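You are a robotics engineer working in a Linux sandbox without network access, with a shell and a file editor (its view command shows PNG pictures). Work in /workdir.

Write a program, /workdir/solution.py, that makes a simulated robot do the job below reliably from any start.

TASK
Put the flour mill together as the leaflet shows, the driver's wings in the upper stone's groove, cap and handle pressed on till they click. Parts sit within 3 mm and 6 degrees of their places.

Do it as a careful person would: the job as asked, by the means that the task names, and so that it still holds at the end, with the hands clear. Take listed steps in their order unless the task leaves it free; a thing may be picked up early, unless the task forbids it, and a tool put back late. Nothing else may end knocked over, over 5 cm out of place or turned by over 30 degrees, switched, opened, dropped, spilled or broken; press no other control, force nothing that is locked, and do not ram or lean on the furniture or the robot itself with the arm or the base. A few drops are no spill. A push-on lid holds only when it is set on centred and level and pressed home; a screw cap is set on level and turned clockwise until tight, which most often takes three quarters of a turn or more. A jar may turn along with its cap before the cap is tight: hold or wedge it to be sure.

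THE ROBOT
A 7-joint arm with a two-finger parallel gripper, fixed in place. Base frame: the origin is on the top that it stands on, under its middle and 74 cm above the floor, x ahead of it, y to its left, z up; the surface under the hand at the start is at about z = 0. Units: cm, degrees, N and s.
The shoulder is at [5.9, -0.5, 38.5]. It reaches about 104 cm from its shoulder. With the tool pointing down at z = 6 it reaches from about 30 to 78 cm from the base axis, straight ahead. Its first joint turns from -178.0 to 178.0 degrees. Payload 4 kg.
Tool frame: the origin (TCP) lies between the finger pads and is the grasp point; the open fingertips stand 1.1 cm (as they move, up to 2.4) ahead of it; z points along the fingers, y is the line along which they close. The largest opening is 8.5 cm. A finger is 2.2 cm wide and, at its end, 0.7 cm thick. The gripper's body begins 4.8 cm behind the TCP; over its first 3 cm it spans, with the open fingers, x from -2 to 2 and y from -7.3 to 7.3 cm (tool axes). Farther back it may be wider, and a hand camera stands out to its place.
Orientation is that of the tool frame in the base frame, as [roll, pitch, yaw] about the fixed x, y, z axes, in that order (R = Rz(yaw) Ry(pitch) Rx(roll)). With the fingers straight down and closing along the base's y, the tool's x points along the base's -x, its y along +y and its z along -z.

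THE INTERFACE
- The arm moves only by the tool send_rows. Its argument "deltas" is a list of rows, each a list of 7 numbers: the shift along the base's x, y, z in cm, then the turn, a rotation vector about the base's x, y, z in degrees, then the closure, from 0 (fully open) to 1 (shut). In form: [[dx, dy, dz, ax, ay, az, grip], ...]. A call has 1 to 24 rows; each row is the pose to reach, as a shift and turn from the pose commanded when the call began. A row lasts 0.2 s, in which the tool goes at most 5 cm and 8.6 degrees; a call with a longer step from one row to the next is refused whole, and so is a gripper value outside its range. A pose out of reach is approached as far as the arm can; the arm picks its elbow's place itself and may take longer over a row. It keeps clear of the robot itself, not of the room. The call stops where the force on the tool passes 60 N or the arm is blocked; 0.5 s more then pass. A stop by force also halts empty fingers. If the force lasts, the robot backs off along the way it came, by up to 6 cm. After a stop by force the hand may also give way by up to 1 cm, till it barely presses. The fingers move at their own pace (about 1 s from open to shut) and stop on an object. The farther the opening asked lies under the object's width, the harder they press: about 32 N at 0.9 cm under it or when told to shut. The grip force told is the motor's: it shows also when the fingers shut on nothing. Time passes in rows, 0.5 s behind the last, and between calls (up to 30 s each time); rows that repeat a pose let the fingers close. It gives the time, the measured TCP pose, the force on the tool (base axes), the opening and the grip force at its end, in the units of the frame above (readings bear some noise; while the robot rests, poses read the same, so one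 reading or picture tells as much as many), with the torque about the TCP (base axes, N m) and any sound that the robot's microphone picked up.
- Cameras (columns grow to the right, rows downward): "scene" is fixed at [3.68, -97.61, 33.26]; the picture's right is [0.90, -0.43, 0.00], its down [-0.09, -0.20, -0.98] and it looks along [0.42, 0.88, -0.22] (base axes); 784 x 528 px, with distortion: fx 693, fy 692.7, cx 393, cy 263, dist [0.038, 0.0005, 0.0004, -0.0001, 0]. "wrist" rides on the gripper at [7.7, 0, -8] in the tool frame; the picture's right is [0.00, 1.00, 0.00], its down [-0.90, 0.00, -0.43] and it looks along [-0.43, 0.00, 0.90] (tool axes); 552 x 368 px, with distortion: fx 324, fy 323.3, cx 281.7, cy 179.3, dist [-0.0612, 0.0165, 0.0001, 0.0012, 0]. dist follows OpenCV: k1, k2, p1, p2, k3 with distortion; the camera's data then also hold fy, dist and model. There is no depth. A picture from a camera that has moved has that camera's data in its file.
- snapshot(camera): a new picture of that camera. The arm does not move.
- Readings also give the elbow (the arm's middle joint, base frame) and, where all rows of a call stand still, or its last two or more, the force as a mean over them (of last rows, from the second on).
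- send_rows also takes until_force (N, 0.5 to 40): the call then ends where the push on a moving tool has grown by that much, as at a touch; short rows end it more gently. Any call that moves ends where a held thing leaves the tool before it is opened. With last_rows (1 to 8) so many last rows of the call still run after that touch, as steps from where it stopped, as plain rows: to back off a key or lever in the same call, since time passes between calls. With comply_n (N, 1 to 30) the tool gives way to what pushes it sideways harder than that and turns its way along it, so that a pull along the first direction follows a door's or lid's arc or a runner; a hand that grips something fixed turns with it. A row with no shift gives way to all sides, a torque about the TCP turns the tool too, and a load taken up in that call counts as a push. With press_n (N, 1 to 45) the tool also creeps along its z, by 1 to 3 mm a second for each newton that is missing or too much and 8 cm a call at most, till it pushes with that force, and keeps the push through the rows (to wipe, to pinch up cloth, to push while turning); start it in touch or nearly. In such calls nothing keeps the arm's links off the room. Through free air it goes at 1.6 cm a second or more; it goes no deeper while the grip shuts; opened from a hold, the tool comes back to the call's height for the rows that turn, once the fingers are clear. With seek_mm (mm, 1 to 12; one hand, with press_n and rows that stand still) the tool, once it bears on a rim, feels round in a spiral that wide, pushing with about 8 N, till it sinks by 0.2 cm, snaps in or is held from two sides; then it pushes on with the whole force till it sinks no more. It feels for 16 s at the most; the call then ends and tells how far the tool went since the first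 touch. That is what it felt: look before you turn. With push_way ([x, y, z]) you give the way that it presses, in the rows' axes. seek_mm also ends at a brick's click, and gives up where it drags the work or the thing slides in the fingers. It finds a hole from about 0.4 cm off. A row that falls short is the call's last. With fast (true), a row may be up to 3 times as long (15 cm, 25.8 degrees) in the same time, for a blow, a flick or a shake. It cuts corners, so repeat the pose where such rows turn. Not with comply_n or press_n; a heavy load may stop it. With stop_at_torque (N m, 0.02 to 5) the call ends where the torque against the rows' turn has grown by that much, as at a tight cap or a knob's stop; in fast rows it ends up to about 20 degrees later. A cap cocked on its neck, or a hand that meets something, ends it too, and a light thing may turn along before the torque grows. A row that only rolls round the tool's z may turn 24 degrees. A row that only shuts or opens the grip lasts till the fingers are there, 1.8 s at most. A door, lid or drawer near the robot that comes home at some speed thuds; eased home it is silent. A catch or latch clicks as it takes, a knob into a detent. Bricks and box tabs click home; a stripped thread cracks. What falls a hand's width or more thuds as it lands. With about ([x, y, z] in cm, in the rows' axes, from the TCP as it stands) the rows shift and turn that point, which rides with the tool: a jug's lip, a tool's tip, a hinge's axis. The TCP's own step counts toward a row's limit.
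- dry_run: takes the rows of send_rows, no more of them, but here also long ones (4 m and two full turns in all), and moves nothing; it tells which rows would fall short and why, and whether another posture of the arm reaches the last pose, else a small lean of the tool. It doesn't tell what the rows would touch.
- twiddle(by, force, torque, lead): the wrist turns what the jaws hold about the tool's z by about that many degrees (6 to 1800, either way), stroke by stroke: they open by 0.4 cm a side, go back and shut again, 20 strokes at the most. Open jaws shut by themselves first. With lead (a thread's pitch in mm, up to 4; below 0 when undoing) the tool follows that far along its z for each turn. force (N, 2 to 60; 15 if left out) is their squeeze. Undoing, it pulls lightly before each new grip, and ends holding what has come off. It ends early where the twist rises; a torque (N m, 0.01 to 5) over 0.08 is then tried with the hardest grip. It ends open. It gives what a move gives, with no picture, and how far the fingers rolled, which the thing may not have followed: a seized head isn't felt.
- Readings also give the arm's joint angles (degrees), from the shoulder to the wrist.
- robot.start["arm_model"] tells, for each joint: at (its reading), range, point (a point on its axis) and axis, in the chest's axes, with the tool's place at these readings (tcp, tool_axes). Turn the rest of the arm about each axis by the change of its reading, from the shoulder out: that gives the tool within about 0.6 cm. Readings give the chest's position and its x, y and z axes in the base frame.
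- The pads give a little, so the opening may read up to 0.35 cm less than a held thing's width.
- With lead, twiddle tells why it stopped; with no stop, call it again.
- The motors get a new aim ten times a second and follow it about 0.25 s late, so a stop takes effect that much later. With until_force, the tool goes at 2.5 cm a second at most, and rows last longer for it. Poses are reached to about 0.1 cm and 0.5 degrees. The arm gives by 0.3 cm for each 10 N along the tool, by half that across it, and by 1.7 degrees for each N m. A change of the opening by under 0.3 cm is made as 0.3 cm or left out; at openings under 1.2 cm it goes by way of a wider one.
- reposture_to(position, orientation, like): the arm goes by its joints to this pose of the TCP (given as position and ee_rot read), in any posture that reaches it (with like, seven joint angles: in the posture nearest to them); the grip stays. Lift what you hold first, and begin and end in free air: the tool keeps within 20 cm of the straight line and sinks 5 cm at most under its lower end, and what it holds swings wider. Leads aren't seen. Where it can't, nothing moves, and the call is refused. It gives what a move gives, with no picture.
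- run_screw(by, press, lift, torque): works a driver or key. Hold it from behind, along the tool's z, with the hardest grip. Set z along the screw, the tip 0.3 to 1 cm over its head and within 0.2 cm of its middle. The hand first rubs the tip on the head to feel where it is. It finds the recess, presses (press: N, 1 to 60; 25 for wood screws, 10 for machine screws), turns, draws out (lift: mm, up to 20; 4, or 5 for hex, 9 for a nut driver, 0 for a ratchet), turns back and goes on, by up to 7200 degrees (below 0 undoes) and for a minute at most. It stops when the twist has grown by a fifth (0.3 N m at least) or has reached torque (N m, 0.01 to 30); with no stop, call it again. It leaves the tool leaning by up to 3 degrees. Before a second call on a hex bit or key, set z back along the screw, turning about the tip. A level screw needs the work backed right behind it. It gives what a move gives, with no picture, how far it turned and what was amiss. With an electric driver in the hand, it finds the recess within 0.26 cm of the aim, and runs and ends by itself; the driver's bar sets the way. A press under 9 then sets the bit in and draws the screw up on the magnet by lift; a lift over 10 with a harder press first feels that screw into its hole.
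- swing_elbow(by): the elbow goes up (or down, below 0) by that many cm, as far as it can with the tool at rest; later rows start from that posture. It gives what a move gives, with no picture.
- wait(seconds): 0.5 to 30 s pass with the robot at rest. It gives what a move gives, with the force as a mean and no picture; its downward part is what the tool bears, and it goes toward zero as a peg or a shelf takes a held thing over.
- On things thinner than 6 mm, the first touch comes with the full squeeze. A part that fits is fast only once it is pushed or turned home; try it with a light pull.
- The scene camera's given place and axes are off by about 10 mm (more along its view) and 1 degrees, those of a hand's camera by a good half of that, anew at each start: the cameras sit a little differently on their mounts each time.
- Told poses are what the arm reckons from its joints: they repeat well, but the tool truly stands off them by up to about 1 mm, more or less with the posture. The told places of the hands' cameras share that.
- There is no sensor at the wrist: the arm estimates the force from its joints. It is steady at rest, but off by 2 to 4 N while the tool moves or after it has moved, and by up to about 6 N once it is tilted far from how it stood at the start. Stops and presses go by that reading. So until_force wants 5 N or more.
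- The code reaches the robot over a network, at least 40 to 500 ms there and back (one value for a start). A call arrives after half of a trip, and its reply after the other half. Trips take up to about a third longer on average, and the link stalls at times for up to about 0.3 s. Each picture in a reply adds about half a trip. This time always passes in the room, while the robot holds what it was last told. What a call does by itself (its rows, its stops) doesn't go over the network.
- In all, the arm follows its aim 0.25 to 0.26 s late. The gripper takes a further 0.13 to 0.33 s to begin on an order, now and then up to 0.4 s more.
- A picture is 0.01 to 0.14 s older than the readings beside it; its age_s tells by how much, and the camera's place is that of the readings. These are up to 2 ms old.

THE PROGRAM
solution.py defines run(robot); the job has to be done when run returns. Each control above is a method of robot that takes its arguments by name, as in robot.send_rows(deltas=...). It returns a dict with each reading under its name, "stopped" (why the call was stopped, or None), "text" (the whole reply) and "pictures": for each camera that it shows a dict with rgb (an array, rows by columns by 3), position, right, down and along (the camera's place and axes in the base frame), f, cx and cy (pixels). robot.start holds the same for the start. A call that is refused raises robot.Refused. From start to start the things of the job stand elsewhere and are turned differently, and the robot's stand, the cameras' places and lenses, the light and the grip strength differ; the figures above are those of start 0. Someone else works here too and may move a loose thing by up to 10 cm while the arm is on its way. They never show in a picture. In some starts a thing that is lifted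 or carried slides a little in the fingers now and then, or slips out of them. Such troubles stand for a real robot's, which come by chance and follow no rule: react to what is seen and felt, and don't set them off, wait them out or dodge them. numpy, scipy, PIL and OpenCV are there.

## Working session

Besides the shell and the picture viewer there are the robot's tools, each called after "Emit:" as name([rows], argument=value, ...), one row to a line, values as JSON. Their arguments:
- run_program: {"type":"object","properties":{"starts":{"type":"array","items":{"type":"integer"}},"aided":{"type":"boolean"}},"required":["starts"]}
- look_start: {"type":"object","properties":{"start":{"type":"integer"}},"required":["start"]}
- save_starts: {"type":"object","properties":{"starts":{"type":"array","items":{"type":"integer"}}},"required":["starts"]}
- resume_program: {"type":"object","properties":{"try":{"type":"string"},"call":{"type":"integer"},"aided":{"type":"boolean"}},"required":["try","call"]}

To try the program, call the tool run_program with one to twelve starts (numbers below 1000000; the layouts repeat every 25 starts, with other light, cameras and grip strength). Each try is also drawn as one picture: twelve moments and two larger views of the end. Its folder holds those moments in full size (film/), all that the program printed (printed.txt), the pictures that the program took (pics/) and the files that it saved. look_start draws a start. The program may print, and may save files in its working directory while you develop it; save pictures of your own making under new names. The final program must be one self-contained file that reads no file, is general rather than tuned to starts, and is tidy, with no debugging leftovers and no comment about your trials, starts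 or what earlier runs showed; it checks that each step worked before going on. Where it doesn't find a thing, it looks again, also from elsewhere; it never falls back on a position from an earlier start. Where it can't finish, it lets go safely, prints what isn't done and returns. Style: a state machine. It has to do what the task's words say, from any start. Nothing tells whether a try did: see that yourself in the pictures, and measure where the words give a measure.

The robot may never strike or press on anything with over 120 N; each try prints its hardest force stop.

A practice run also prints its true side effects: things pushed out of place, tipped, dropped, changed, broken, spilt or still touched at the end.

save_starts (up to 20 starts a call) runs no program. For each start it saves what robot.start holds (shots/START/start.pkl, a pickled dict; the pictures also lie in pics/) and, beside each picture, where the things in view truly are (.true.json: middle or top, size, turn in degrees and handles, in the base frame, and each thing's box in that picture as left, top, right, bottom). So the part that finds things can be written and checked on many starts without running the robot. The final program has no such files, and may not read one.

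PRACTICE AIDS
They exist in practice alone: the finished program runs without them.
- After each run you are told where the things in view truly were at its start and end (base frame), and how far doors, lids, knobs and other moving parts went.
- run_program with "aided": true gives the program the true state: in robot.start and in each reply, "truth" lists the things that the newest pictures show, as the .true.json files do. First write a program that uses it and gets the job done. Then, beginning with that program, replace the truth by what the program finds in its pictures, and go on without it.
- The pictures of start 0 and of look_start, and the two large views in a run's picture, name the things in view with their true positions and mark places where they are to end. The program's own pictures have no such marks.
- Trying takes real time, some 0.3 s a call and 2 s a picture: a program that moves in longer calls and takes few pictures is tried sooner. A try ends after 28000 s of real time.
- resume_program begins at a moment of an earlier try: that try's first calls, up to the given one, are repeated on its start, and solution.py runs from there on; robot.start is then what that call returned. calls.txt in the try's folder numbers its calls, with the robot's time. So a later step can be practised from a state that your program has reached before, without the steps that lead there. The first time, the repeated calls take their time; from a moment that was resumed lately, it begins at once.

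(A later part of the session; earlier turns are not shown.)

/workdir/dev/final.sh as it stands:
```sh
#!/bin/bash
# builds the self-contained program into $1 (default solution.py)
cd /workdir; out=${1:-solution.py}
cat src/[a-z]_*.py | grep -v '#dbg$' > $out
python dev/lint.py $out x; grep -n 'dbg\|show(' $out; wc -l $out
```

```bash
cd /workdir && cat tmp/t61_cap.txt; cp -r src tmp/src_049; dev/final.sh; awk 'length>120' solution.py | wc -l; head -40 solution.py; grep -n "print(" solution.py; cat dev/rec.py | head -80; cat dev/build.sh
```

```text
048_start91 651 0.18 [18.83 -7.04 17.89] y-0.4 tilt 1.3/90 off 0.32 4s
048_start91 758 0.61 [0.05 0.02 0.06] y0.0 tilt 13.3/31 off 1.59 4s
048_start91 787 0.59 [0.08 0.06 0.16] y0.4 tilt 18.1/31 off 2.09 4s
048_start91 815 0.58 [-0.02  0.05 -0.  ] y0.0 tilt 15.0/32 off 1.78 4s
048_start75 624 0.66 [0.08 0.12 0.05] y0.4 tilt 0.6/1 off 0.17 1s
048_start76 710 0.63 [ 0.02 -0.04  0.02] y-0.3 tilt 1.3/0 off 0.19 1s
048_start77 683 0.63 [0.14 0.03 0.07] y0.1 tilt 0.5/1 off 0.20 1s
unused: []
long lines: []
lint done
2443 solution.py
0
"""Puts the flour mill together.

The hand camera surveys the table, and is calibrated on the mill's housing. Each part is found by matching a model
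of it to the edges and colours in the pictures. Then, in the leaflet's order, it is picked up, seen again between the
fingers, lowered to its seat by feel, pressed home where it needs that, and checked by eye. The state machine is Job.
"""

import copy
import math
from collections import Counter, namedtuple
from contextlib import suppress
from functools import cached_property, lru_cache
from itertools import combinations, product

import cv2
import numpy as np
from scipy.linalg import block_diag
from scipy.spatial import KDTree
from scipy.spatial.transform import Rotation

# ----------------------------------------------------------------------------
# Poses: 4 x 4 matrices, in cm and degrees
# ----------------------------------------------------------------------------

X, Y, Z = np.eye(3)


def unit(v):
    v = np.asarray(v, float)
    return v / np.maximum(np.linalg.norm(v, axis=-1, keepdims=True), 1e-12)


def pose(place=(0, 0, 0), axes=None):
    out = np.eye(4)
    out[:3, 3] = place
    if axes is not None:
        out[:3, :3] = axes
    return out


2391:        print("Not quite in place: " + ", ".join(astray) if astray else "The mill is put together.")
2438:        print(f"Not done: {left} ({self.trouble}).")

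import pickle, time, os
TN={'housing':'flour mill housing','bed stone':'bed stone','runner stone':'runner stone','hoop':'wooden hoop','hopper':'hopper','driver':'winged driver','bar':'bearing bar','crank':'mill crank','cap':'spindle cap','handle':'crank handle','spring':'short spring','spindle':'spindle','drawer':'flour drawer','leaflet':'flour mill leaflet','board1':'hopper board','board2':'millstone board'}
class Rec:
    """dev proxy: logs calls, keeps pictures with readings"""
    def __init__(s,robot,n=0):
        s._r=robot; s.start=robot.start; s.Refused=robot.Refused; s.n=n; s.last=robot.start; s.log=open('log.txt','w'); s.tag=''; s.truth={t['name']:t for t in robot.start.get('truth',None) or []}; s.pic=None; s.wall={}
    def __getattr__(s,name):
        f=getattr(s._r,name)
        def call(**kw):
            t0=time.time(); o=f(**kw); s.n+=1; s.wall[name]=s.wall.get(name,0)+time.time()-t0
            for t in o.get('truth',[]) or []: s.truth[t['name']]=t
            if name=='snapshot':
                d={k:v for k,v in s.last.items() if k not in('pictures','truth','text')}; d['pictures']=o['pictures']; d['truth']=o.get('truth'); d['tag']=s.tag
                pickle.dump(d,open(f's{s.n:04d}.pkl','wb')); s.pic=s.n
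                s.log.write(f'  [{s.n}] snap\n')
            elif name!='dry_run':
                s.last=o; extra=[l for l in o['text'].split('\n') if l.split(':')[0] not in ('t','position','ee_rot','contact_force','wrist_torque','grip_width','grasp_force','joint angles','elbow','chest position','chest axes',"joints allow a turn about the tool's z of")]
                kk=' '.join(f"{k}={np.round(v,2).tolist()}" if k!='deltas' else f"{len(v)}x{np.round(v[-1],2).tolist()}".replace(' ','') for k,v in kw.items())
                s.log.write(f"  [{s.n}] {name if name!='send_rows' else ''} {kk} p={o['position']} F={o['contact_force']} w={o['grip_width']} q={[round(a) for a in o['joint angles']]} {o['stopped'] or ''} {extra or ''}\n".replace(', ',','))
            s.log.flush()
            return o
        return call
REC=[None]; VERBOSE=False
np.set_printoptions(precision=2,suppress=True,linewidth=200)
def dbg(*a):
    t=' '.join(str(np.round(x,2)) if isinstance(x,(np.ndarray,float,np.floating)) else str(x) for x in a)
    if REC[0]: REC[0].log.write(t+'\n'); REC[0].log.flush()
    elif VERBOSE: print(t)
def err(n,at):
    if at is None: return 'none'
    c=apply(at,PARTS[n].shape.middle); s=f"at {c.round(2)} yaw {heading(at[:3,0]):.1f} tilt {angle(at[:3,2],Z):.1f}"
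    T=REC[0].truth if REC[0] else {}
    ts=[T[TN[k]] for k in ([n] if n!='board' else ['board1','board2']) if TN[k] in T]
    if ts:
        t=min(ts,key=lambda t:np.linalg.norm(c-t['centre'])); d=c-t['centre']; p=PARTS[n].period
        if n=='board': d[2]=0
        s+=f" ERR {d.round(2)} y{wrap(heading(at[:3,0])-t['yaw'],p) if p else 0:.1f} t{angle(at[:3,2],Z)-t['tilt']:.0f}"+(' ***' if np.linalg.norm(d)>0.6 else '')
    return s
def draw(v,items,f=1.0,crop=None,size=330):
    im=np.clip(v.rgb[:,:,::-1],0,255).astype(np.uint8); P=[v.pixels(outline(sh,at,v,4)[0]) for sh,at in items]
    if crop is not None:
        px=np.clip(v.pixels(apply(items[crop][1],items[crop][0].corners)),0,v.size); lo=px.min(0);hi=px.max(0); c=(lo+hi)/2; h=min(max(hi-lo)/2+20,260); s=size/(2*h)
        M=np.array([[s,0,size/2-s*c[0]],[0,s,size/2-s*c[1]]]); im=cv2.warpAffine(im,M,(size,size),flags=cv2.INTER_CUBIC)
    else:
        M=np.array([[f,0,(f-1)/2],[0,f,(f-1)/2]]); im=np.ascontiguousarray(cv2.resize(im,None,fx=f,fy=f,interpolation=cv2.INTER_CUBIC))
    for i,px in enumerate(P):
        for p in px@M[:,:2].T+M[:,2]: cv2.circle(im,tuple(np.round(p*16).astype(int)),11,[(0,255,0),(255,0,255),(255,255,0),(255,0,0)][i%4],-1,cv2.LINE_AA,4)
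    return im
def show(tag,views,shape,at,more=()):
    if not REC[0] or at is None: return
    for k,v in enumerate(views):
        im=draw(v,[(shape,at),*more],crop=0,size=400); cv2.putText(im,f'{REC[0].n} {tag}',(3,14),0,0.5,(0,255,255),1); cv2.imwrite(f'o{REC[0].n:04d}_{tag.replace(" ","_")}_{k}.jpg',im)
def checkpoint(job,state):
    REC[0].log.write(f"  [time] {time.strftime('%T')} cpu {time.process_time():.0f} sim {REC[0].last['t']:.0f} "+' '.join(f'{k} {v:.0f}' for k,v in REC[0].wall.items())+'\n')
    d={k:v for k,v in job.__dict__.items() if k not in('arm','world')}
    for k,v in d.items():
        if isinstance(v,tuple) and hasattr(v,'_fields'): d[k]=('NT',type(v).__name__,tuple(v))
    d['shunned']=[]
    w={k:v for k,v in job.world.__dict__.items() if k!='shapes'}; a={k:v for k,v in job.arm.__dict__.items() if k!='robot'}
    pickle.dump((state,d,w,a,REC[0].truth),open(f'ck{REC[0].n:04d}.pkl','wb'))
def resume(robot):
    state,d,w,a,T=pickle.load(open(f'/workdir/runs/{RESUME[0]}/ck{RESUME[1]:04d}.pkl','rb')); robot.n=RESUME[1]; robot.truth={**T,**robot.truth}
    robot.start={**robot.start,'pictures':{'wrist':dict(position=X,right=X,down=Y,along=Z)}}
    job=Job(robot); job.world.__dict__.update(w); job.arm.__dict__.update(a); job.arm.robot=robot
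    for k,v in d.items(): setattr(job,k,globals()[v[1]](*v[2]) if isinstance(v,tuple) and len(v)==3 and v[0]=='NT' else v)
    job.step=next(s for s in STEPS if s.name==job.step.name) if 'step' in d else STEPS[len(job.done)]
    if 'experiment' in globals(): return experiment(job,state)
    job.run(RESUME[2] if len(RESUME)>2 else state)
def dev_run(robot):
    import traceback
    robot=REC[0]=Rec(robot)
    try:
        if RESUME: resume(robot)
        elif 'dev_main' in globals(): dev_main(robot)
        else: Job(robot).run()
    except Exception as e:
        dbg('!! CRASH',traceback.format_exc()); print('CRASH',repr(e)[:80])
#!/bin/bash
# usage: build.sh LIMIT [RESUME-tuple] [extra file]
cd /workdir
{ cat src/[a-z]_*.py dev/rec.py; echo "LIMIT=${1:-99}"; echo "RESUME=${2:-None}"; [ -n "$3" ] && cat "$3"; } > solution.py
python dev/lint.py solution.py
```

```bash
cd /workdir; cp solution.py tmp/final_049.py; df -h . | tail -1; du -sh runs
```

```text
/dev/vda        252G   16G   66G  20% /
14G	runs
```

Emit:
run_program(starts=[100,101,102,103,104,105,106,107,108,109,110,111])

```text
start 100: the program ran to its end; ended at 1858 s after 784 calls; force stops 0; side effects: none; picture: runs/049_start100/film.png
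truly, at the start (base frame, cm): flour mill housing middle [51.8, -12.3, 3.5], turned 39.0 degrees; bed stone middle [39.0, -34.7, 2.1], turned 135.0 degrees; runner stone middle [29.1, -43.5, 2.1], turned 49.0 degrees; wooden hoop middle [15.0, -24.5, 3.4], turned -156.0 degrees; flour drawer middle [31.4, -20.1, 2.9], turned 120.0 degrees; spindle middle [67.5, 19.4, 8.8], turned 45.0 degrees; winged driver middle [70.4, -5.1, 2.2], turned -32.0 degrees; short spring middle [83.7, 9.4, 2.6], turned 114.0 degrees; hopper middle [60.8, 7.8, 3.3], turned 45.0 degrees; bearing bar middle [77.5, -1.9, 1.5], turned -76.0 degrees; mill crank middle [77.8, 9.9, 2.5], turned 45.0 degrees; crank handle middle [87.8, 3.3, 2.1], turned -103.0 degrees; spindle cap middle [74.8, 14.7, 2.0], turned 37.0 degrees; flour mill leaflet middle [34.4, 11.0, 13.3], turned 45.0 degrees; hopper board middle [71.1, 7.4, 1.9], turned 45.0 degrees
truly, at the end (base frame, cm): flour mill housing middle [51.8, -12.3, 3.5], turned 39.0 degrees; wooden hoop middle [50.9, -11.3, 8.9], turned -173.0 degrees; flour drawer middle [55.2, -16.7, 2.7], turned 39.0 degrees; spindle middle [51.0, -11.4, 11.8], turned 39.0 degrees; short spring middle [51.0, -11.4, 13.8], turned -167.0 degrees; hopper middle [51.0, -11.4, 13.3], turned -156.0 degrees; bearing bar middle [51.0, -11.4, 15.8], turned 39.0 degrees; mill crank middle [54.1, -8.9, 18.1], turned 39.0 degrees; crank handle middle [57.4, -6.3, 19.8], turned -92.0 degrees; spindle cap middle [51.0, -11.4, 19.3], turned 176.0 degrees; millstone board middle [31.3, -33.0, 0.5], turned 43.0 degrees; flour mill leaflet middle [34.4, 11.0, 13.3], turned 45.0 degrees; hopper board middle [71.1, 7.4, 1.9], turned 45.0 degrees
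The mill is put together.

start 101: the program ran to its end; ended at 1874 s after 767 calls; force stops 0; side effects: none; picture: runs/049_start101/film.png
truly, at the start (base frame, cm): flour mill housing middle [50.2, -11.1, 3.5], turned 40.0 degrees; bed stone middle [44.4, -33.4, 2.1], turned 41.0 degrees; runner stone middle [35.0, -48.3, 2.1], turned -171.0 degrees; wooden hoop middle [16.4, -26.4, 3.5], turned 159.0 degrees; flour drawer middle [33.2, -20.6, 2.9], turned -39.0 degrees; spindle middle [67.5, 19.4, 8.8], turned 45.0 degrees; winged driver middle [77.4, -2.4, 2.2], turned 153.0 degrees; short spring middle [76.0, 14.1, 2.6], turned -51.0 degrees; hopper middle [60.8, 7.8, 3.3], turned 45.0 degrees; bearing bar middle [71.5, -8.1, 1.5], turned 164.0 degrees; mill crank middle [89.9, 1.2, 1.0], turned 45.0 degrees; crank handle middle [81.0, 3.2, 3.3], turned 45.0 degrees; spindle cap middle [73.2, 9.8, 2.0], turned -178.0 degrees; millstone board middle [33.6, -31.6, 0.5], turned 41.0 degrees
truly, at the end (base frame, cm): flour mill housing middle [50.2, -11.1, 3.5], turned 40.0 degrees; wooden hoop middle [49.4, -10.1, 8.9], turned 140.0 degrees; flour drawer middle [53.7, -15.3, 2.7], turned 40.0 degrees; short spring middle [49.4, -10.1, 13.8], turned -3.0 degrees; hopper middle [49.4, -10.2, 13.3], turned 69.0 degrees; bearing bar middle [49.4, -10.2, 15.8], turned -139.0 degrees; mill crank middle [52.4, -7.7, 18.1], turned 40.0 degrees; crank handle middle [55.6, -5.0, 19.8], turned 110.0 degrees; spindle cap middle [49.3, -10.2, 19.3], turned 135.0 degrees; millstone board middle [33.6, -31.6, 0.5], turned 41.0 degrees; hopper board middle [71.1, 7.4, 1.9], turned 45.0 degrees; flour mill leaflet middle [37.3, 15.4, 13.3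], turned 41.0 degrees
The mill is put together.

start 102: the program ran to its end; ended at 1756 s after 742 calls; force stops 0; side effects: none; picture: runs/049_start102/film.png
truly, at the start (base frame, cm): flour mill housing middle [53.6, -11.7, 3.5], turned 49.0 degrees; bed stone middle [48.0, -32.6, 2.1], turned -168.0 degrees; runner stone middle [29.7, -42.8, 2.1], turned -53.0 degrees; wooden hoop middle [16.5, -22.4, 3.4], turned -32.0 degrees; flour drawer middle [36.0, -20.3, 2.9], turned 37.0 degrees; spindle middle [67.5, 19.4, 8.8], turned 45.0 degrees; winged driver middle [67.5, -0.4, 2.2], turned 45.0 degrees; short spring middle [78.1, 6.0, 2.6], turned 117.0 degrees; hopper middle [60.8, 7.8, 3.3], turned 45.0 degrees; bearing bar middle [73.8, -4.0, 1.9], turned 45.0 degrees; mill crank middle [81.1, 11.6, 2.5], turned 147.0 degrees; crank handle middle [71.2, 10.2, 2.2], turned 46.0 degrees; spindle cap middle [87.5, 4.8, 2.0], turned 24.0 degrees; flour mill leaflet middle [34.0, 11.5, 13.3], turned 43.0 degrees; hopper board middle [71.1, 7.4, 1.9], turned 45.0 degrees
truly, at the end (base frame, cm): flour mill housing middle [53.6, -11.8, 3.5], turned 49.0 degrees; runner stone middle [52.7, -11.0, 9.5], turned -130.0 degrees; wooden hoop middle [52.7, -10.9, 8.9], turned -100.0 degrees; flour drawer middle [57.7, -15.4, 2.7], turned 49.0 degrees; spindle middle [52.6, -11.0, 11.8], turned -41.0 degrees; winged driver middle [52.7, -11.0, 11.0], turned 50.0 degrees; short spring middle [52.6, -10.9, 13.8], turned -4.0 degrees; hopper middle [52.6, -11.0, 13.3], turned 154.0 degrees; bearing bar middle [52.7, -11.0, 15.8], turned 49.0 degrees; mill crank middle [55.2, -8.0, 18.1], turned 49.0 degrees; crank handle middle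 [58.0, -4.8, 19.8], turned 88.0 degrees; spindle cap middle [52.6, -11.0, 19.3], turned -82.0 degrees; millstone board middle [33.9, -29.9, 0.5], turned 37.0 degrees; hopper board middle [71.1, 7.4, 1.9], turned 45.0 degrees; flour mill leaflet middle [34.0, 11.5, 13.3], turned 43.0 degrees
The mill is put together.

start 103: the program ran to its end; ended at 2171 s after 837 calls; force stops 0; side effects: none; picture: runs/049_start103/film.png
truly, at the start (base frame, cm): flour mill housing middle [55.7, 6.2, 3.5], turned 135.0 degrees; bed stone middle [76.5, -4.1, 2.1], turned 145.0 degrees; runner stone middle [87.5, -21.2, 2.1], turned -93.0 degrees; wooden hoop middle [67.2, -29.5, 3.7], turned -44.0 degrees; flour drawer middle [61.9, -10.7, 2.9], turned -55.0 degrees; spindle middle [23.4, 17.4, 8.8], turned 138.0 degrees; winged driver middle [46.2, 17.1, 2.2], turned 162.0 degrees; short spring middle [38.1, 29.2, 2.6], turned -97.0 degrees; hopper middle [35.4, 11.3, 3.3], turned 138.0 degrees; bearing bar middle [42.5, 25.1, 1.9], turned 50.0 degrees; mill crank middle [32.3, 28.1, 2.5], turned 138.0 degrees; crank handle middle [26.0, 26.6, 2.2], turned -160.0 degrees; spindle cap middle [43.0, 36.5, 1.4], turned 73.0 degrees; hopper board middle [35.2, 21.6, 1.9], turned 138.0 degrees; flour mill leaflet middle [33.1, -17.4, 13.3], turned 136.0 degrees
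truly, at the end (base frame, cm): flour mill housing middle [55.7, 6.2, 3.5], turned 135.0 degrees; wooden hoop middle [54.9, 5.3, 8.9], turned -165.0 degrees; flour drawer middle [59.6, 10.0, 2.7], turned 135.0 degrees; spindle middle [54.8, 5.3, 11.8], turned 135.0 degrees; short spring middle [54.9, 5.3, 13.8], turned -64.0 degrees; hopper middle [54.9, 5.3, 13.3], turned -136.0 degrees; bearing bar middle [54.9, 5.3, 15.8], turned -45.0 degrees; mill crank middle [52.0, 8.2, 18.1], turned 133.0 degrees; crank handle middle [49.1, 11.2, 19.8], turned 65.0 degrees; spindle cap middle [54.8, 5.2, 19.3], turned -32.0 degrees; hopper board middle [35.2, 21.6, 1.9], turned 138.0 degrees; millstone board middle [72.5, -15.9, 0.5], turned 135.0 degrees
The mill is put together.

start 104: the program ran to its end; ended at 2235 s after 894 calls; force stops 0; side effects: none; picture: runs/049_start104/film.png
truly, at the start (base frame, cm): flour mill housing middle [57.0, 8.3, 3.5], turned 132.0 degrees; bed stone middle [77.2, 3.7, 2.1], turned -85.0 degrees; runner stone middle [95.3, -12.1, 1.9], turned 129.0 degrees; wooden hoop middle [76.2, -24.2, 3.7], turned 54.0 degrees; flour drawer middle [66.4, -9.2, 2.9], turned -54.0 degrees; spindle middle [26.5, 21.6, 8.8], turned 135.0 degrees; winged driver middle [45.7, 23.1, 2.2], turned 68.0 degrees; short spring middle [35.4, 26.3, 2.6], turned -6.0 degrees; hopper middle [38.2, 14.9, 3.3], turned 135.0 degrees; bearing bar middle [50.0, 27.8, 1.9], turned 135.0 degrees; mill crank middle [36.0, 31.8, 2.5], turned 135.0 degrees; crank handle middle [41.6, 49.4, 1.2], turned -83.0 degrees; spindle cap middle [30.2, 28.2, 2.0], turned 122.0 degrees; flour mill leaflet middle [38.1, -15.0, 13.3], turned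 137.0 degrees
truly, at the end (base frame, cm): flour mill housing middle [57.0, 8.3, 3.5], turned 132.0 degrees; wooden hoop middle [56.1, 7.5, 8.9], turned 124.0 degrees; flour drawer middle [61.0, 12.1, 2.7], turned 132.0 degrees; spindle middle [56.1, 7.5, 11.8], turned -139.0 degrees; short spring middle [56.1, 7.6, 13.8], turned -10.0 degrees; hopper middle [56.0, 7.6, 13.3], turned -47.0 degrees; bearing bar middle [56.0, 7.5, 15.8], turned 132.0 degrees; mill crank middle [53.3, 10.4, 18.1], turned 133.0 degrees; crank handle middle [50.5, 13.5, 19.8], turned 160.0 degrees; spindle cap middle [56.1, 7.5, 19.3], turned -20.0 degrees; hopper board middle [38.5, 25.1, 1.9], turned 135.0 degrees; millstone board middle [74.6, -12.0, 0.5], turned 133.0 degrees; flour mill leaflet middle [38.1, -15.0, 13.3], turned 137.0 degrees
The mill is put together.

start 105: the program ran to its end; ended at 1985 s after 797 calls; force stops 0; side effects: none; picture: runs/049_start105/film.png
truly, at the start (base frame, cm): flour mill housing middle [53.0, 10.9, 3.5], turned 137.0 degrees; bed stone middle [76.9, 6.9, 2.1], turned -51.0 degrees; runner stone middle [90.3, -4.1, 2.1], turned 45.0 degrees; wooden hoop middle [72.1, -19.6, 3.7], turned -131.0 degrees; flour drawer middle [63.7, -7.5, 2.9], turned -51.0 degrees; spindle middle [23.0, 25.1, 8.8], turned 135.0 degrees; winged driver middle [42.8, 25.1, 2.2], turned 135.0 degrees; short spring middle [25.6, 34.5, 2.6], turned -125.0 degrees; hopper middle [34.6, 18.4, 3.3], turned 135.0 degrees; bearing bar middle [46.5, 31.3, 1.9], turned 135.0 degrees; mill crank middle [32.5, 35.4, 2.5], turned 135.0 degrees; crank handle middle [43.7, 40.4, 2.2], turned -178.0 degrees; spindle cap middle [34.4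, 41.7, 2.0], turned -129.0 degrees; flour mill leaflet middle [36.4, -11.3, 13.3], turned 137.0 degrees; millstone board middle [72.9, -6.7, 0.5], turned 136.0 degrees
truly, at the end (base frame, cm): flour mill housing middle [53.0, 10.9, 3.5], turned 137.0 degrees; wooden hoop middle [52.2, 10.0, 8.9], turned -129.0 degrees; flour drawer middle [56.8, 14.9, 2.7], turned 137.0 degrees; spindle middle [52.2, 10.0, 11.8], turned -134.0 degrees; short spring middle [52.2, 9.9, 13.8], turned -108.0 degrees; hopper middle [52.1, 9.9, 13.3], turned 63.0 degrees; bearing bar middle [52.2, 9.9, 15.8], turned -43.0 degrees; mill crank middle [49.2, 12.7, 18.1], turned 137.0 degrees; crank handle middle [46.2, 15.5, 19.8], turned 142.0 degrees; spindle cap middle [52.2, 9.9, 19.3], turned 174.0 degrees; hopper board middle [35.0, 28.6, 1.9], turned 135.0 degrees; millstone board middle [72.9, -6.7, 0.5], turned 136.0 degrees; flour mill leaflet middle [36.4, -11.3, 13.3], turned 137.0 degrees
The mill is put together.

start 106: the program ran to its end; ended at 2346 s after 1083 calls; force stops 0; side effects: none; picture: runs/049_start106/film.png
truly, at the start (base frame, cm): flour mill housing middle [53.8, 2.9, 3.5], turned 135.0 degrees; bed stone middle [72.4, -3.1, 2.1], turned -56.0 degrees; runner stone middle [90.4, -16.1, 2.1], turned 7.0 degrees; wooden hoop middle [76.8, -25.3, 3.7], turned 157.0 degrees; flour drawer middle [60.9, -12.6, 2.9], turned 89.0 degrees; spindle middle [23.0, 18.0, 8.8], turned 135.0 degrees; winged driver middle [42.8, 18.0, 2.2], turned 135.0 degrees; short spring middle [28.2, 27.6, 2.6], turned -75.0 degrees; hopper middle [34.6, 11.3, 3.3], turned 135.0 degrees; bearing bar middle [49.5, 21.0, 1.4], turned 141.0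 degrees; mill crank middle [40.9, 39.3, 2.1], turned 164.0 degrees; crank handle middle [45.7, 34.7, 1.6], turned 102.0 degrees; spindle cap middle [33.9, 32.4, 2.0], turned 89.0 degrees; hopper board middle [35.0, 21.6, 1.9], turned 135.0 degrees; flour mill leaflet middle [38.7, -22.6, 13.3], turned 134.0 degrees
truly, at the end (base frame, cm): flour mill housing middle [53.8, 2.9, 3.5], turned 135.0 degrees; wooden hoop middle [53.0, 2.0, 8.9], turned 81.0 degrees; flour drawer middle [57.6, 6.8, 2.7], turned 135.0 degrees; spindle middle [53.0, 2.0, 11.8], turned 136.0 degrees; short spring middle [53.0, 2.0, 13.8], turned 99.0 degrees; hopper middle [52.9, 2.0, 13.3], turned 16.0 degrees; bearing bar middle [53.0, 1.8, 15.8], turned 136.0 degrees; mill crank middle [50.2, 4.9, 18.1], turned 136.0 degrees; crank handle middle [47.2, 7.8, 19.8], turned 24.0 degrees; spindle cap middle [53.1, 2.1, 19.3], turned -155.0 degrees; hopper board middle [35.0, 21.6, 1.9], turned 135.0 degrees; millstone board middle [73.5, -14.7, 0.5], turned 129.0 degrees; flour mill leaflet middle [38.7, -22.6, 13.3], turned 134.0 degrees
The mill is put together.

start 107: the program ran to its end; ended at 2230 s after 942 calls; force stops 0; side effects: none; picture: runs/049_start107/film.png
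truly, at the start (base frame, cm): flour mill housing middle [53.3, 11.3, 3.5], turned 131.0 degrees; bed stone middle [76.9, 6.6, 2.1], turned 106.0 degrees; runner stone middle [88.1, -2.1, 2.0], turned 138.0 degrees; wooden hoop middle [71.5, -28.5, 3.3], turned 108.0 degrees; flour drawer middle [62.6, -3.1, 2.9], turned -146.0 degrees; spindle middle [23.0, 25.1, 8.8], turned 135.0 degrees; winged driver middle [42.8, 25.1, 2.2], turned 135.0 degrees; short spring middle [28.3, 34.5, 2.6], turned -44.0 degrees; hopper middle [32.4, 20.2, 3.3], turned -56.0 degrees; bearing bar middle [49.4, 32.7, 1.9], turned 138.0 degrees; mill crank middle [37.3, 34.4, 2.5], turned 48.0 degrees; crank handle middle [44.7, 46.0, 1.2], turned -12.0 degrees; spindle cap middle [39.0, 30.1, 2.0], turned 132.0 degrees; hopper board middle [35.0, 28.6, 1.9], turned 135.0 degrees
truly, at the end (base frame, cm): flour mill housing middle [53.3, 11.3, 3.5], turned 131.0 degrees; wooden hoop middle [52.4, 10.5, 8.9], turned 150.0 degrees; flour drawer middle [57.5, 14.9, 2.7], turned 131.0 degrees; spindle middle [52.4, 10.4, 11.8], turned 40.0 degrees; short spring middle [52.4, 10.4, 13.8], turned 128.0 degrees; hopper middle [52.4, 10.5, 13.3], turned -85.0 degrees; bearing bar middle [52.5, 10.4, 15.8], turned -50.0 degrees; mill crank middle [49.8, 13.4, 18.1], turned 131.0 degrees; crank handle middle [47.1, 16.6, 19.8], turned 167.0 degrees; spindle cap middle [52.4, 10.4, 19.3], turned 24.0 degrees; hopper board middle [35.0, 28.6, 1.9], turned 135.0 degrees; millstone board middle [72.5, -8.8, 0.5], turned 135.0 degrees; flour mill leaflet middle [34.0, -9.1, 13.3], turned 134.0 degrees
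The mill is put together.

start 108: the program ran to its end; ended at 2169 s after 920 calls; force stops 0; side effects: none; picture: runs/049_start108/film.png
truly, at the start (base frame, cm): flour mill housing middle [58.1, 7.8, 3.5], turned 137.0 degrees; bed stone middle [74.3, 0.2, 2.1], turned 135.0 degrees; runner stone middle [90.4, -9.7, 2.1], turned 136.0 degrees; wooden hoop middle [81.2, -26.9, 3.7], turned -124.0 degrees; flour drawer middle [63.1, -12.9, 2.9], turned -117.0 degrees; spindle middle [26.5, 21.6, 8.8], turned 135.0 degrees; short spring middle [40.2, 25.1, 2.6], turned 32.0 degrees; hopper middle [38.2, 14.9, 3.3], turned 135.0 degrees; bearing bar middle [53.9, 30.3, 1.9], turned -51.0 degrees; mill crank middle [36.0, 31.8, 2.5], turned 135.0 degrees; crank handle middle [43.2, 43.2, 1.7], turned 93.0 degrees; spindle cap middle [45.7, 38.6, 2.0], turned -116.0 degrees; flour mill leaflet middle [36.1, -12.6, 13.3], turned 133.0 degrees; millstone board middle [76.5, -14.0, 0.5], turned 136.0 degrees
truly, at the end (base frame, cm): flour mill housing middle [58.1, 7.8, 3.5], turned 137.0 degrees; wooden hoop middle [57.4, 6.9, 8.9], turned -105.0 degrees; flour drawer middle [61.8, 11.9, 2.7], turned 137.0 degrees; spindle middle [57.3, 6.9, 11.8], turned 136.0 degrees; short spring middle [57.4, 6.9, 13.8], turned 90.0 degrees; hopper middle [57.3, 6.9, 13.3], turned -43.0 degrees; bearing bar middle [57.4, 6.8, 15.8], turned -43.0 degrees; mill crank middle [54.4, 9.6, 18.1], turned 136.0 degrees; crank handle middle [51.4, 12.5, 19.8], turned 101.0 degrees; spindle cap middle [57.4, 6.9, 19.3], turned 12.0 degrees; hopper board middle [38.5, 25.1, 1.9], turned 135.0 degrees; millstone board middle [76.5, -14.0, 0.5], turned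 136.0 degrees; flour mill leaflet middle [36.1, -12.6, 13.3], turned 133.0 degrees
The mill is put together.

start 109: the program ran to its end; ended at 1821 s after 780 calls; force stops 0; side effects: none; picture: runs/049_start109/film.png
truly, at the start (base frame, cm): flour mill housing middle [51.2, 10.3, 3.5], turned 138.0 degrees; bed stone middle [76.0, 4.5, 2.1], turned 31.0 degrees; runner stone middle [92.4, -8.8, 1.9], turned 29.0 degrees; wooden hoop middle [74.9, -17.5, 3.7], turned -137.0 degrees; flour drawer middle [62.2, -7.3, 2.9], turned 134.0 degrees; spindle middle [23.0, 25.1, 8.8], turned 135.0 degrees; winged driver middle [42.8, 30.3, 2.2], turned 151.0 degrees; short spring middle [33.1, 29.0, 2.6], turned -17.0 degrees; hopper middle [34.6, 18.4, 3.3], turned 135.0 degrees; bearing bar middle [53.7, 28.0, 1.4], turned -30.0 degrees; mill crank middle [27.5, 34.6, 2.5], turned 73.0 degrees; crank handle middle [39.6, 41.1, 2.2], turned -40.0 degrees; spindle cap middle [40.4, 47.0, 1.0], turned 97.0 degrees; flour mill leaflet middle [36.6, -12.5, 13.3], turned 132.0 degrees; millstone board middle [71.9, -8.4, 0.5], turned 134.0 degrees; hopper board middle [35.0, 28.6, 1.9], turned 135.0 degrees
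truly, at the end (base frame, cm): flour mill housing middle [51.3, 10.3, 3.5], turned 138.0 degrees; wooden hoop middle [50.5, 9.3, 8.9], turned 62.0 degrees; flour drawer middle [54.9, 14.4, 2.7], turned 138.0 degrees; spindle middle [50.4, 9.3, 11.8], turned 138.0 degrees; short spring middle [50.4, 9.4, 13.8], turned 103.0 degrees; hopper middle [50.4, 9.4, 13.3], turned -166.0 degrees; bearing bar middle [50.4, 9.4, 15.8], turned 138.0 degrees; mill crank middle [47.4, 12.0, 18.1], turned 138.0 degrees; crank handle middle [44.3, 14.8, 19.8], turned 85.0 degrees; spindle cap middle [50.4, 9.3, 19.3], turned 37.0 degrees; hopper board middle [35.0, 28.6, 1.9], turned 135.0 degrees; flour mill leaflet middle [36.6, -12.5, 13.3], turned 132.0 degrees; millstone board middle [71.9, -8.4, 0.5], turned 134.0 degrees
The mill is put together.

start 110: the program ran to its end; ended at 2222 s after 786 calls; force stops 0; side effects: none; picture: runs/049_start110/film.png
truly, at the start (base frame, cm): flour mill housing middle [52.0, -9.3, 3.5], turned 44.0 degrees; bed stone middle [46.3, -30.9, 2.1], turned -158.0 degrees; runner stone middle [35.1, -49.0, 2.0], turned 76.0 degrees; wooden hoop middle [21.2, -28.0, 3.7], turned 22.0 degrees; flour drawer middle [37.1, -22.0, 2.9], turned 106.0 degrees; spindle middle [67.5, 19.4, 8.8], turned 45.0 degrees; winged driver middle [66.3, -3.0, 2.2], turned -129.0 degrees; short spring middle [85.6, 4.7, 2.6], turned -161.0 degrees; hopper middle [60.8, 7.8, 3.3], turned 45.0 degrees; bearing bar middle [73.8, -4.0, 1.9], turned 45.0 degrees; mill crank middle [77.8, 9.9, 2.5], turned 45.0 degrees; crank handle middle [82.2, 8.0, 2.2], turned -65.0 degrees; spindle cap middle [77.8, 15.4, 2.0], turned 30.0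 degrees; flour mill leaflet middle [34.9, 11.2, 13.3], turned 47.0 degrees
truly, at the end (base frame, cm): flour mill housing middle [52.0, -9.3, 3.5], turned 44.0 degrees; wooden hoop middle [51.3, -8.3, 8.9], turned -71.0 degrees; flour drawer middle [55.8, -13.3, 2.7], turned 44.0 degrees; spindle middle [51.2, -8.4, 11.8], turned 44.0 degrees; short spring middle [51.2, -8.4, 13.8], turned -75.0 degrees; hopper middle [51.2, -8.4, 13.3], turned -91.0 degrees; bearing bar middle [51.2, -8.5, 15.8], turned 44.0 degrees; mill crank middle [54.1, -5.7, 18.1], turned 44.0 degrees; crank handle middle [57.1, -2.8, 19.8], turned -102.0 degrees; spindle cap middle [51.2, -8.4, 19.3], turned -140.0 degrees; millstone board middle [34.2, -29.9, 0.5], turned 39.0 degrees; flour mill leaflet middle [34.9, 11.2, 13.3], turned 47.0 degrees; hopper board middle [71.1, 7.4, 1.9], turned 45.0 degrees
The mill is put together.

start 111: the program ran to its end; ended at 1888 s after 787 calls; force stops 0; side effects: none; picture: runs/049_start111/film.png
truly, at the start (base frame, cm): flour mill housing middle [52.4, -11.3, 3.5], turned 45.0 degrees; bed stone middle [44.5, -33.7, 2.1], turned -116.0 degrees; runner stone middle [25.6, -42.5, 2.1], turned -170.0 degrees; wooden hoop middle [17.9, -25.0, 3.6], turned 133.0 degrees; flour drawer middle [32.2, -16.5, 2.9], turned 112.0 degrees; spindle middle [67.5, 19.4, 8.8], turned 45.0 degrees; winged driver middle [67.7, 14.6, 2.2], turned -136.0 degrees; short spring middle [71.1, 13.1, 2.6], turned 45.0 degrees; hopper middle [59.3, 5.4, 3.3], turned -36.0 degrees; bearing bar middle [71.2, -6.4, 1.9], turned -15.0 degrees; mill crank middle [77.8, 9.9, 2.5], turned 45.0 degrees; crank handle middle [74.9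, 17.3, 2.2], turned -178.0 degrees; spindle cap middle [85.7, -1.7, 1.0], turned -168.0 degrees; flour mill leaflet middle [36.2, 14.2, 13.3], turned 51.0 degrees; hopper board middle [71.1, 7.4, 1.9], turned 45.0 degrees; millstone board middle [33.2, -31.2, 0.5], turned 48.0 degrees
truly, at the end (base frame, cm): flour mill housing middle [52.4, -11.4, 3.5], turned 45.0 degrees; wooden hoop middle [51.5, -10.5, 8.9], turned 79.0 degrees; flour drawer middle [56.2, -15.3, 2.7], turned 45.0 degrees; spindle middle [51.5, -10.4, 11.8], turned -47.0 degrees; short spring middle [51.6, -10.3, 13.8], turned 81.0 degrees; hopper middle [51.6, -10.5, 13.3], turned -51.0 degrees; bearing bar middle [51.6, -10.5, 15.8], turned -135.0 degrees; mill crank middle [54.3, -7.7, 18.1], turned 43.0 degrees; crank handle middle [57.4, -4.8, 19.8], turned -78.0 degrees; spindle cap middle [51.4, -10.4, 19.3], turned -92.0 degrees; hopper board middle [71.1, 7.4, 1.9], turned 45.0 degrees; millstone board middle [33.2, -31.2, 0.5], turned 48.0 degrees; flour mill leaflet middle [36.2, 14.2, 13.3], turned 51.0 degrees
The mill is put together.
```

```bash
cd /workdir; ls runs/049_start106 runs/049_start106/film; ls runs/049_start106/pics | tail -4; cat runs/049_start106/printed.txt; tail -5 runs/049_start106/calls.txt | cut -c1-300
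```

```text
runs/049_start106:
calls.txt
film
film.png
pics
printed.txt
solution.py

runs/049_start106/film:
00_0s.png
01_64s.png
02_108s.png
03_233s.png
04_394s.png
05_544s.png
06_839s.png
07_1098s.png
08_1355s.png
09_1671s.png
10_1952s.png
11_2346s.png
985_wrist.json
985_wrist.png
989_wrist.json
989_wrist.png
The mill is put together.
1079 2341.3 s snapshot
1080 2344.2 s send_rows
1081 2345.2 s send_rows
1082 2346.2 s wait
1083 2346.3 s snapshot
```

View /workdir/runs/049_start106/film.png

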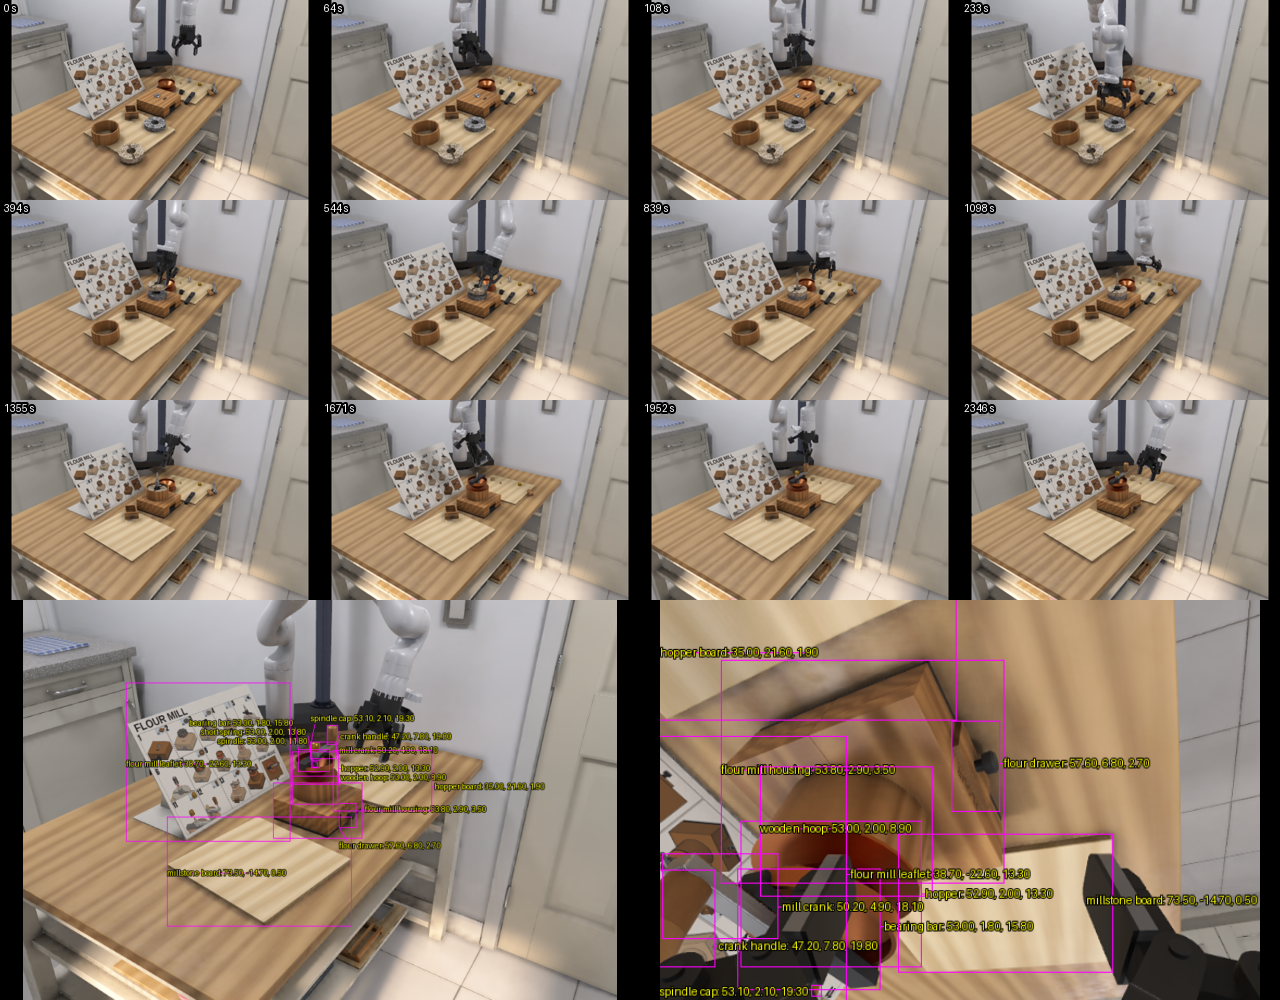

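```bash
cd /workdir && cat > dev/m49.py <<'E'
import numpy as np
# start: housing(x,y,yaw), hoop, drawer(+yaw), spindle(+yaw), spring, hopper, bar(+yaw), crank(+yaw), handle, cap
D={100:[(51.8,-12.3,39),(50.9,-11.3),(55.2,-16.7,39),(51.0,-11.4,39),(51.0,-11.4),(51.0,-11.4),(51.0,-11.4,39),(54.1,-8.9,39),(57.4,-6.3),(51.0,-11.4)],
101:[(50.2,-11.1,40),(49.4,-10.1),(53.7,-15.3,40),None,(49.4,-10.1),(49.4,-10.2),(49.4,-10.2,-139),(52.4,-7.7,40),(55.6,-5.0),(49.3,-10.2)],
102:[(53.6,-11.8,49),(52.7,-10.9),(57.7,-15.4,49),(52.6,-11.0,-41),(52.6,-10.9),(52.6,-11.0),(52.7,-11.0,49),(55.2,-8.0,49),(58.0,-4.8),(52.6,-11.0)],
103:[(55.7,6.2,135),(54.9,5.3),(59.6,10.0,135),(54.8,5.3,135),(54.9,5.3),(54.9,5.3),(54.9,5.3,-45),(52.0,8.2,133),(49.1,11.2),(54.8,5.2)],
104:[(57.0,8.3,132),(56.1,7.5),(61.0,12.1,132),(56.1,7.5,-139),(56.1,7.6),(56.0,7.6),(56.0,7.5,132),(53.3,10.4,133),(50.5,13.5),(56.1,7.5)],
105:[(53.0,10.9,137),(52.2,10.0),(56.8,14.9,137),(52.2,10.0,-134),(52.2,9.9),(52.1,9.9),(52.2,9.9,-43),(49.2,12.7,137),(46.2,15.5),(52.2,9.9)],
106:[(53.8,2.9,135),(53.0,2.0),(57.6,6.8,135),(53.0,2.0,136),(53.0,2.0),(52.9,2.0),(53.0,1.8,136),(50.2,4.9,136),(47.2,7.8),(53.1,2.1)],
107:[(53.3,11.3,131),(52.4,10.5),(57.5,14.9,131),(52.4,10.4,40),(52.4,10.4),(52.4,10.5),(52.5,10.4,-50),(49.8,13.4,131),(47.1,16.6),(52.4,10.4)],
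108:[(58.1,7.8,137),(57.4,6.9),(61.8,11.9,137),(57.3,6.9,136),(57.4,6.9),(57.3,6.9),(57.4,6.8,-43),(54.4,9.6,136),(51.4,12.5),(57.4,6.9)],
109:[(51.3,10.3,138),(50.5,9.3),(54.9,14.4,138),(50.4,9.3,138),(50.4,9.4),(50.4,9.4),(50.4,9.4,138),(47.4,12.0,138),(44.3,14.8),(50.4,9.3)],
110:[(52.0,-9.3,44),(51.3,-8.3),(55.8,-13.3,44),(51.2,-8.4,44),(51.2,-8.4),(51.2,-8.4),(51.2,-8.5,44),(54.1,-5.7,44),(57.1,-2.8),(51.2,-8.4)],
111:[(52.4,-11.4,45),(51.5,-10.5),(56.2,-15.3,45),(51.5,-10.4,-47),(51.6,-10.3),(51.6,-10.5),(51.6,-10.5,-135),(54.3,-7.7,43),(57.4,-4.8),(51.4,-10.4)]}
N=['hoop','drawer','spindle','spring','hopper','bar','crank','handle','cap']
want={'drawer':(0,-6.75),'crank':(4.0,0),'handle':(8.2,0)}; per={'drawer':360,'spindle':90,'bar':180,'crank':360}
for s,r in D.items():
    x,y,a=r[0]; c,sn=np.cos(np.radians(a)),np.sin(np.radians(a)); R=np.array([[c,-sn],[sn,c]]); o=np.array([x,y])+R@[0,1.25]; out=[]
    for n,p in zip(N,r[1:]):
        if p is None: continue
        d=R.T@(np.array(p[:2])-o)-want.get(n,(0,0)); out.append(f"{n} {np.hypot(*d):.2f}"+(f"/{(p[2]-a+per[n]/2)%per[n]-per[n]/2:.0f}" if n in per else ''))
    print(s,' '.join(out))
E
python dev/m49.py; grep -n "PIN_AT\s*[,=]\|PIN_AT =" src/*.py | head -3; cat dev/t54.py | head -30
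```

```text
100 hoop 0.12 drawer 0.14/0 spindle 0.07/0 spring 0.07 hopper 0.07 bar 0.07/0 crank 0.09/0 handle 0.13 cap 0.07
101 hoop 0.04 drawer 0.04/0 spring 0.04 hopper 0.06 bar 0.06/1 crank 0.14/0 handle 0.15 cap 0.11
102 hoop 0.09 drawer 0.05/0 spindle 0.06/0 spring 0.10 hopper 0.06 bar 0.05/0 crank 0.09/0 handle 0.04 cap 0.06
103 hoop 0.09 drawer 0.09/0 spindle 0.02/0 spring 0.09 hopper 0.09 bar 0.09/0 crank 0.06/-2 handle 0.12 cap 0.12
104 hoop 0.05 drawer 0.15/0 spindle 0.05/-1 spring 0.14 hopper 0.15 bar 0.08/0 crank 0.10/1 handle 0.10 cap 0.05
105 hoop 0.05 drawer 0.05/0 spindle 0.05/-1 spring 0.10 hopper 0.10 bar 0.10/0 crank 0.03/0 handle 0.09 cap 0.10
106 hoop 0.09 drawer 0.09/0 spindle 0.09/1 spring 0.09 hopper 0.02 bar 0.23/1 crank 0.13/1 handle 0.08 cap 0.20
107 hoop 0.05 drawer 0.05/0 spindle 0.09/-1 spring 0.09 hopper 0.05 bar 0.16/-1 crank 0.12/0 handle 0.14 cap 0.09
108 hoop 0.15 drawer 0.09/0 spindle 0.05/-1 spring 0.15 hopper 0.05 bar 0.17/0 crank 0.08/-1 handle 0.15 cap 0.15
109 hoop 0.08 drawer 0.08/0 spindle 0.10/0 spring 0.07 hopper 0.07 bar 0.07/0 crank 0.10/0 handle 0.09 cap 0.10
110 hoop 0.20 drawer 0.05/0 spindle 0.07/0 spring 0.07 hopper 0.07 bar 0.12/0 crank 0.12/0 handle 0.12 cap 0.07
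111 hoop 0.02 drawer 0.09/0 spindle 0.12/-2 spring 0.23 hopper 0.09 bar 0.09/0 crank 0.05/-2 handle 0.12 cap 0.16
src/c_parts.py:14:PIN_AT, PIN_TOP = 8.2, 2.9
src/c_parts.py:170:                  + [Pinch(shift(3.3, 0, 0.4) @ UPRIGHT, 0.8, 0.5), Pinch(shift(PIN_AT, 0, 1.9) @ ENDWISE, 0.78, 2.0),
src/n_job.py:33:    Step("handle", shift(PIN_AT, 0, 17.4), PIN_TOP - 0.8, "crank", "crank", snug=0.55, finish="click", cocks=2.8),
# last true pose of each part relative to the housing, from the aided runs' snapshots
import pickle,glob,sys,numpy as np,re
for d in sorted(sum([glob.glob(f'runs/{r}_start*') for r in sys.argv[1:]],[]),key=lambda s:(s[:8],int(s.split('start')[1]))):
    T={}
    fs=sorted(glob.glob(d+'/ck*.pkl'))
    if not fs: continue
    T=pickle.load(open(fs[-1],'rb'))[4] if False else None
    class U(pickle.Unpickler):
        def find_class(s,m,n):
            try: return super().find_class(m,n)
            except Exception: return type(n,(),{'__new__':lambda c,*a:object.__new__(c)})
    T=U(open(fs[-1],'rb')).load()[4]
    if not T: continue
    h=T['flour mill housing']; a=np.radians(h['yaw']); R=np.array([[np.cos(a),-np.sin(a)],[np.sin(a),np.cos(a)]])
    s=d[5:]+' '+open(d+'/printed.txt').read()[-30:].strip()[:8]
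    for n,k,p,c in [('bed','bed stone',0,(0,0)),('run','runner stone',180,(0,0)),('sp','spindle',90,(0,0)),('dr','winged driver',180,(0,0)),('spr','short spring',0,(0,0)),('hoop','wooden hoop',0,(0,0)),('hop','hopper',0,(0,0)),('bar','bearing bar',180,(0,0))]:
        t=T[k]; l=R.T@(np.array(t['centre'][:2])-h['centre'][:2])+(0,-1.25)
        s+=f" |{n} {np.linalg.norm(l):.2f}"+(f" {((t['yaw']-h['yaw'])+p/2)%p-p/2:+.0f}" if p else '')
    print(s)
```

```bash
cd /workdir && python - <<'E'
import cv2,numpy as np,glob
ims=[]
for s in range(100,112):
    f=sorted(glob.glob(f'runs/049_start{s}/pics/*_wrist.png'),key=lambda p:int(p.split('/')[-1].split('_')[0]))
    im=cv2.imread(f[-2]); im=cv2.resize(im,(420,280)); cv2.putText(im,str(s),(4,18),0,0.6,(0,255,255),2); ims.append(im)
cv2.imwrite('tmp/m.png',np.vstack([np.hstack(ims[i:i+4]) for i in range(0,12,4)]))
E
```

```text
(no output)
```

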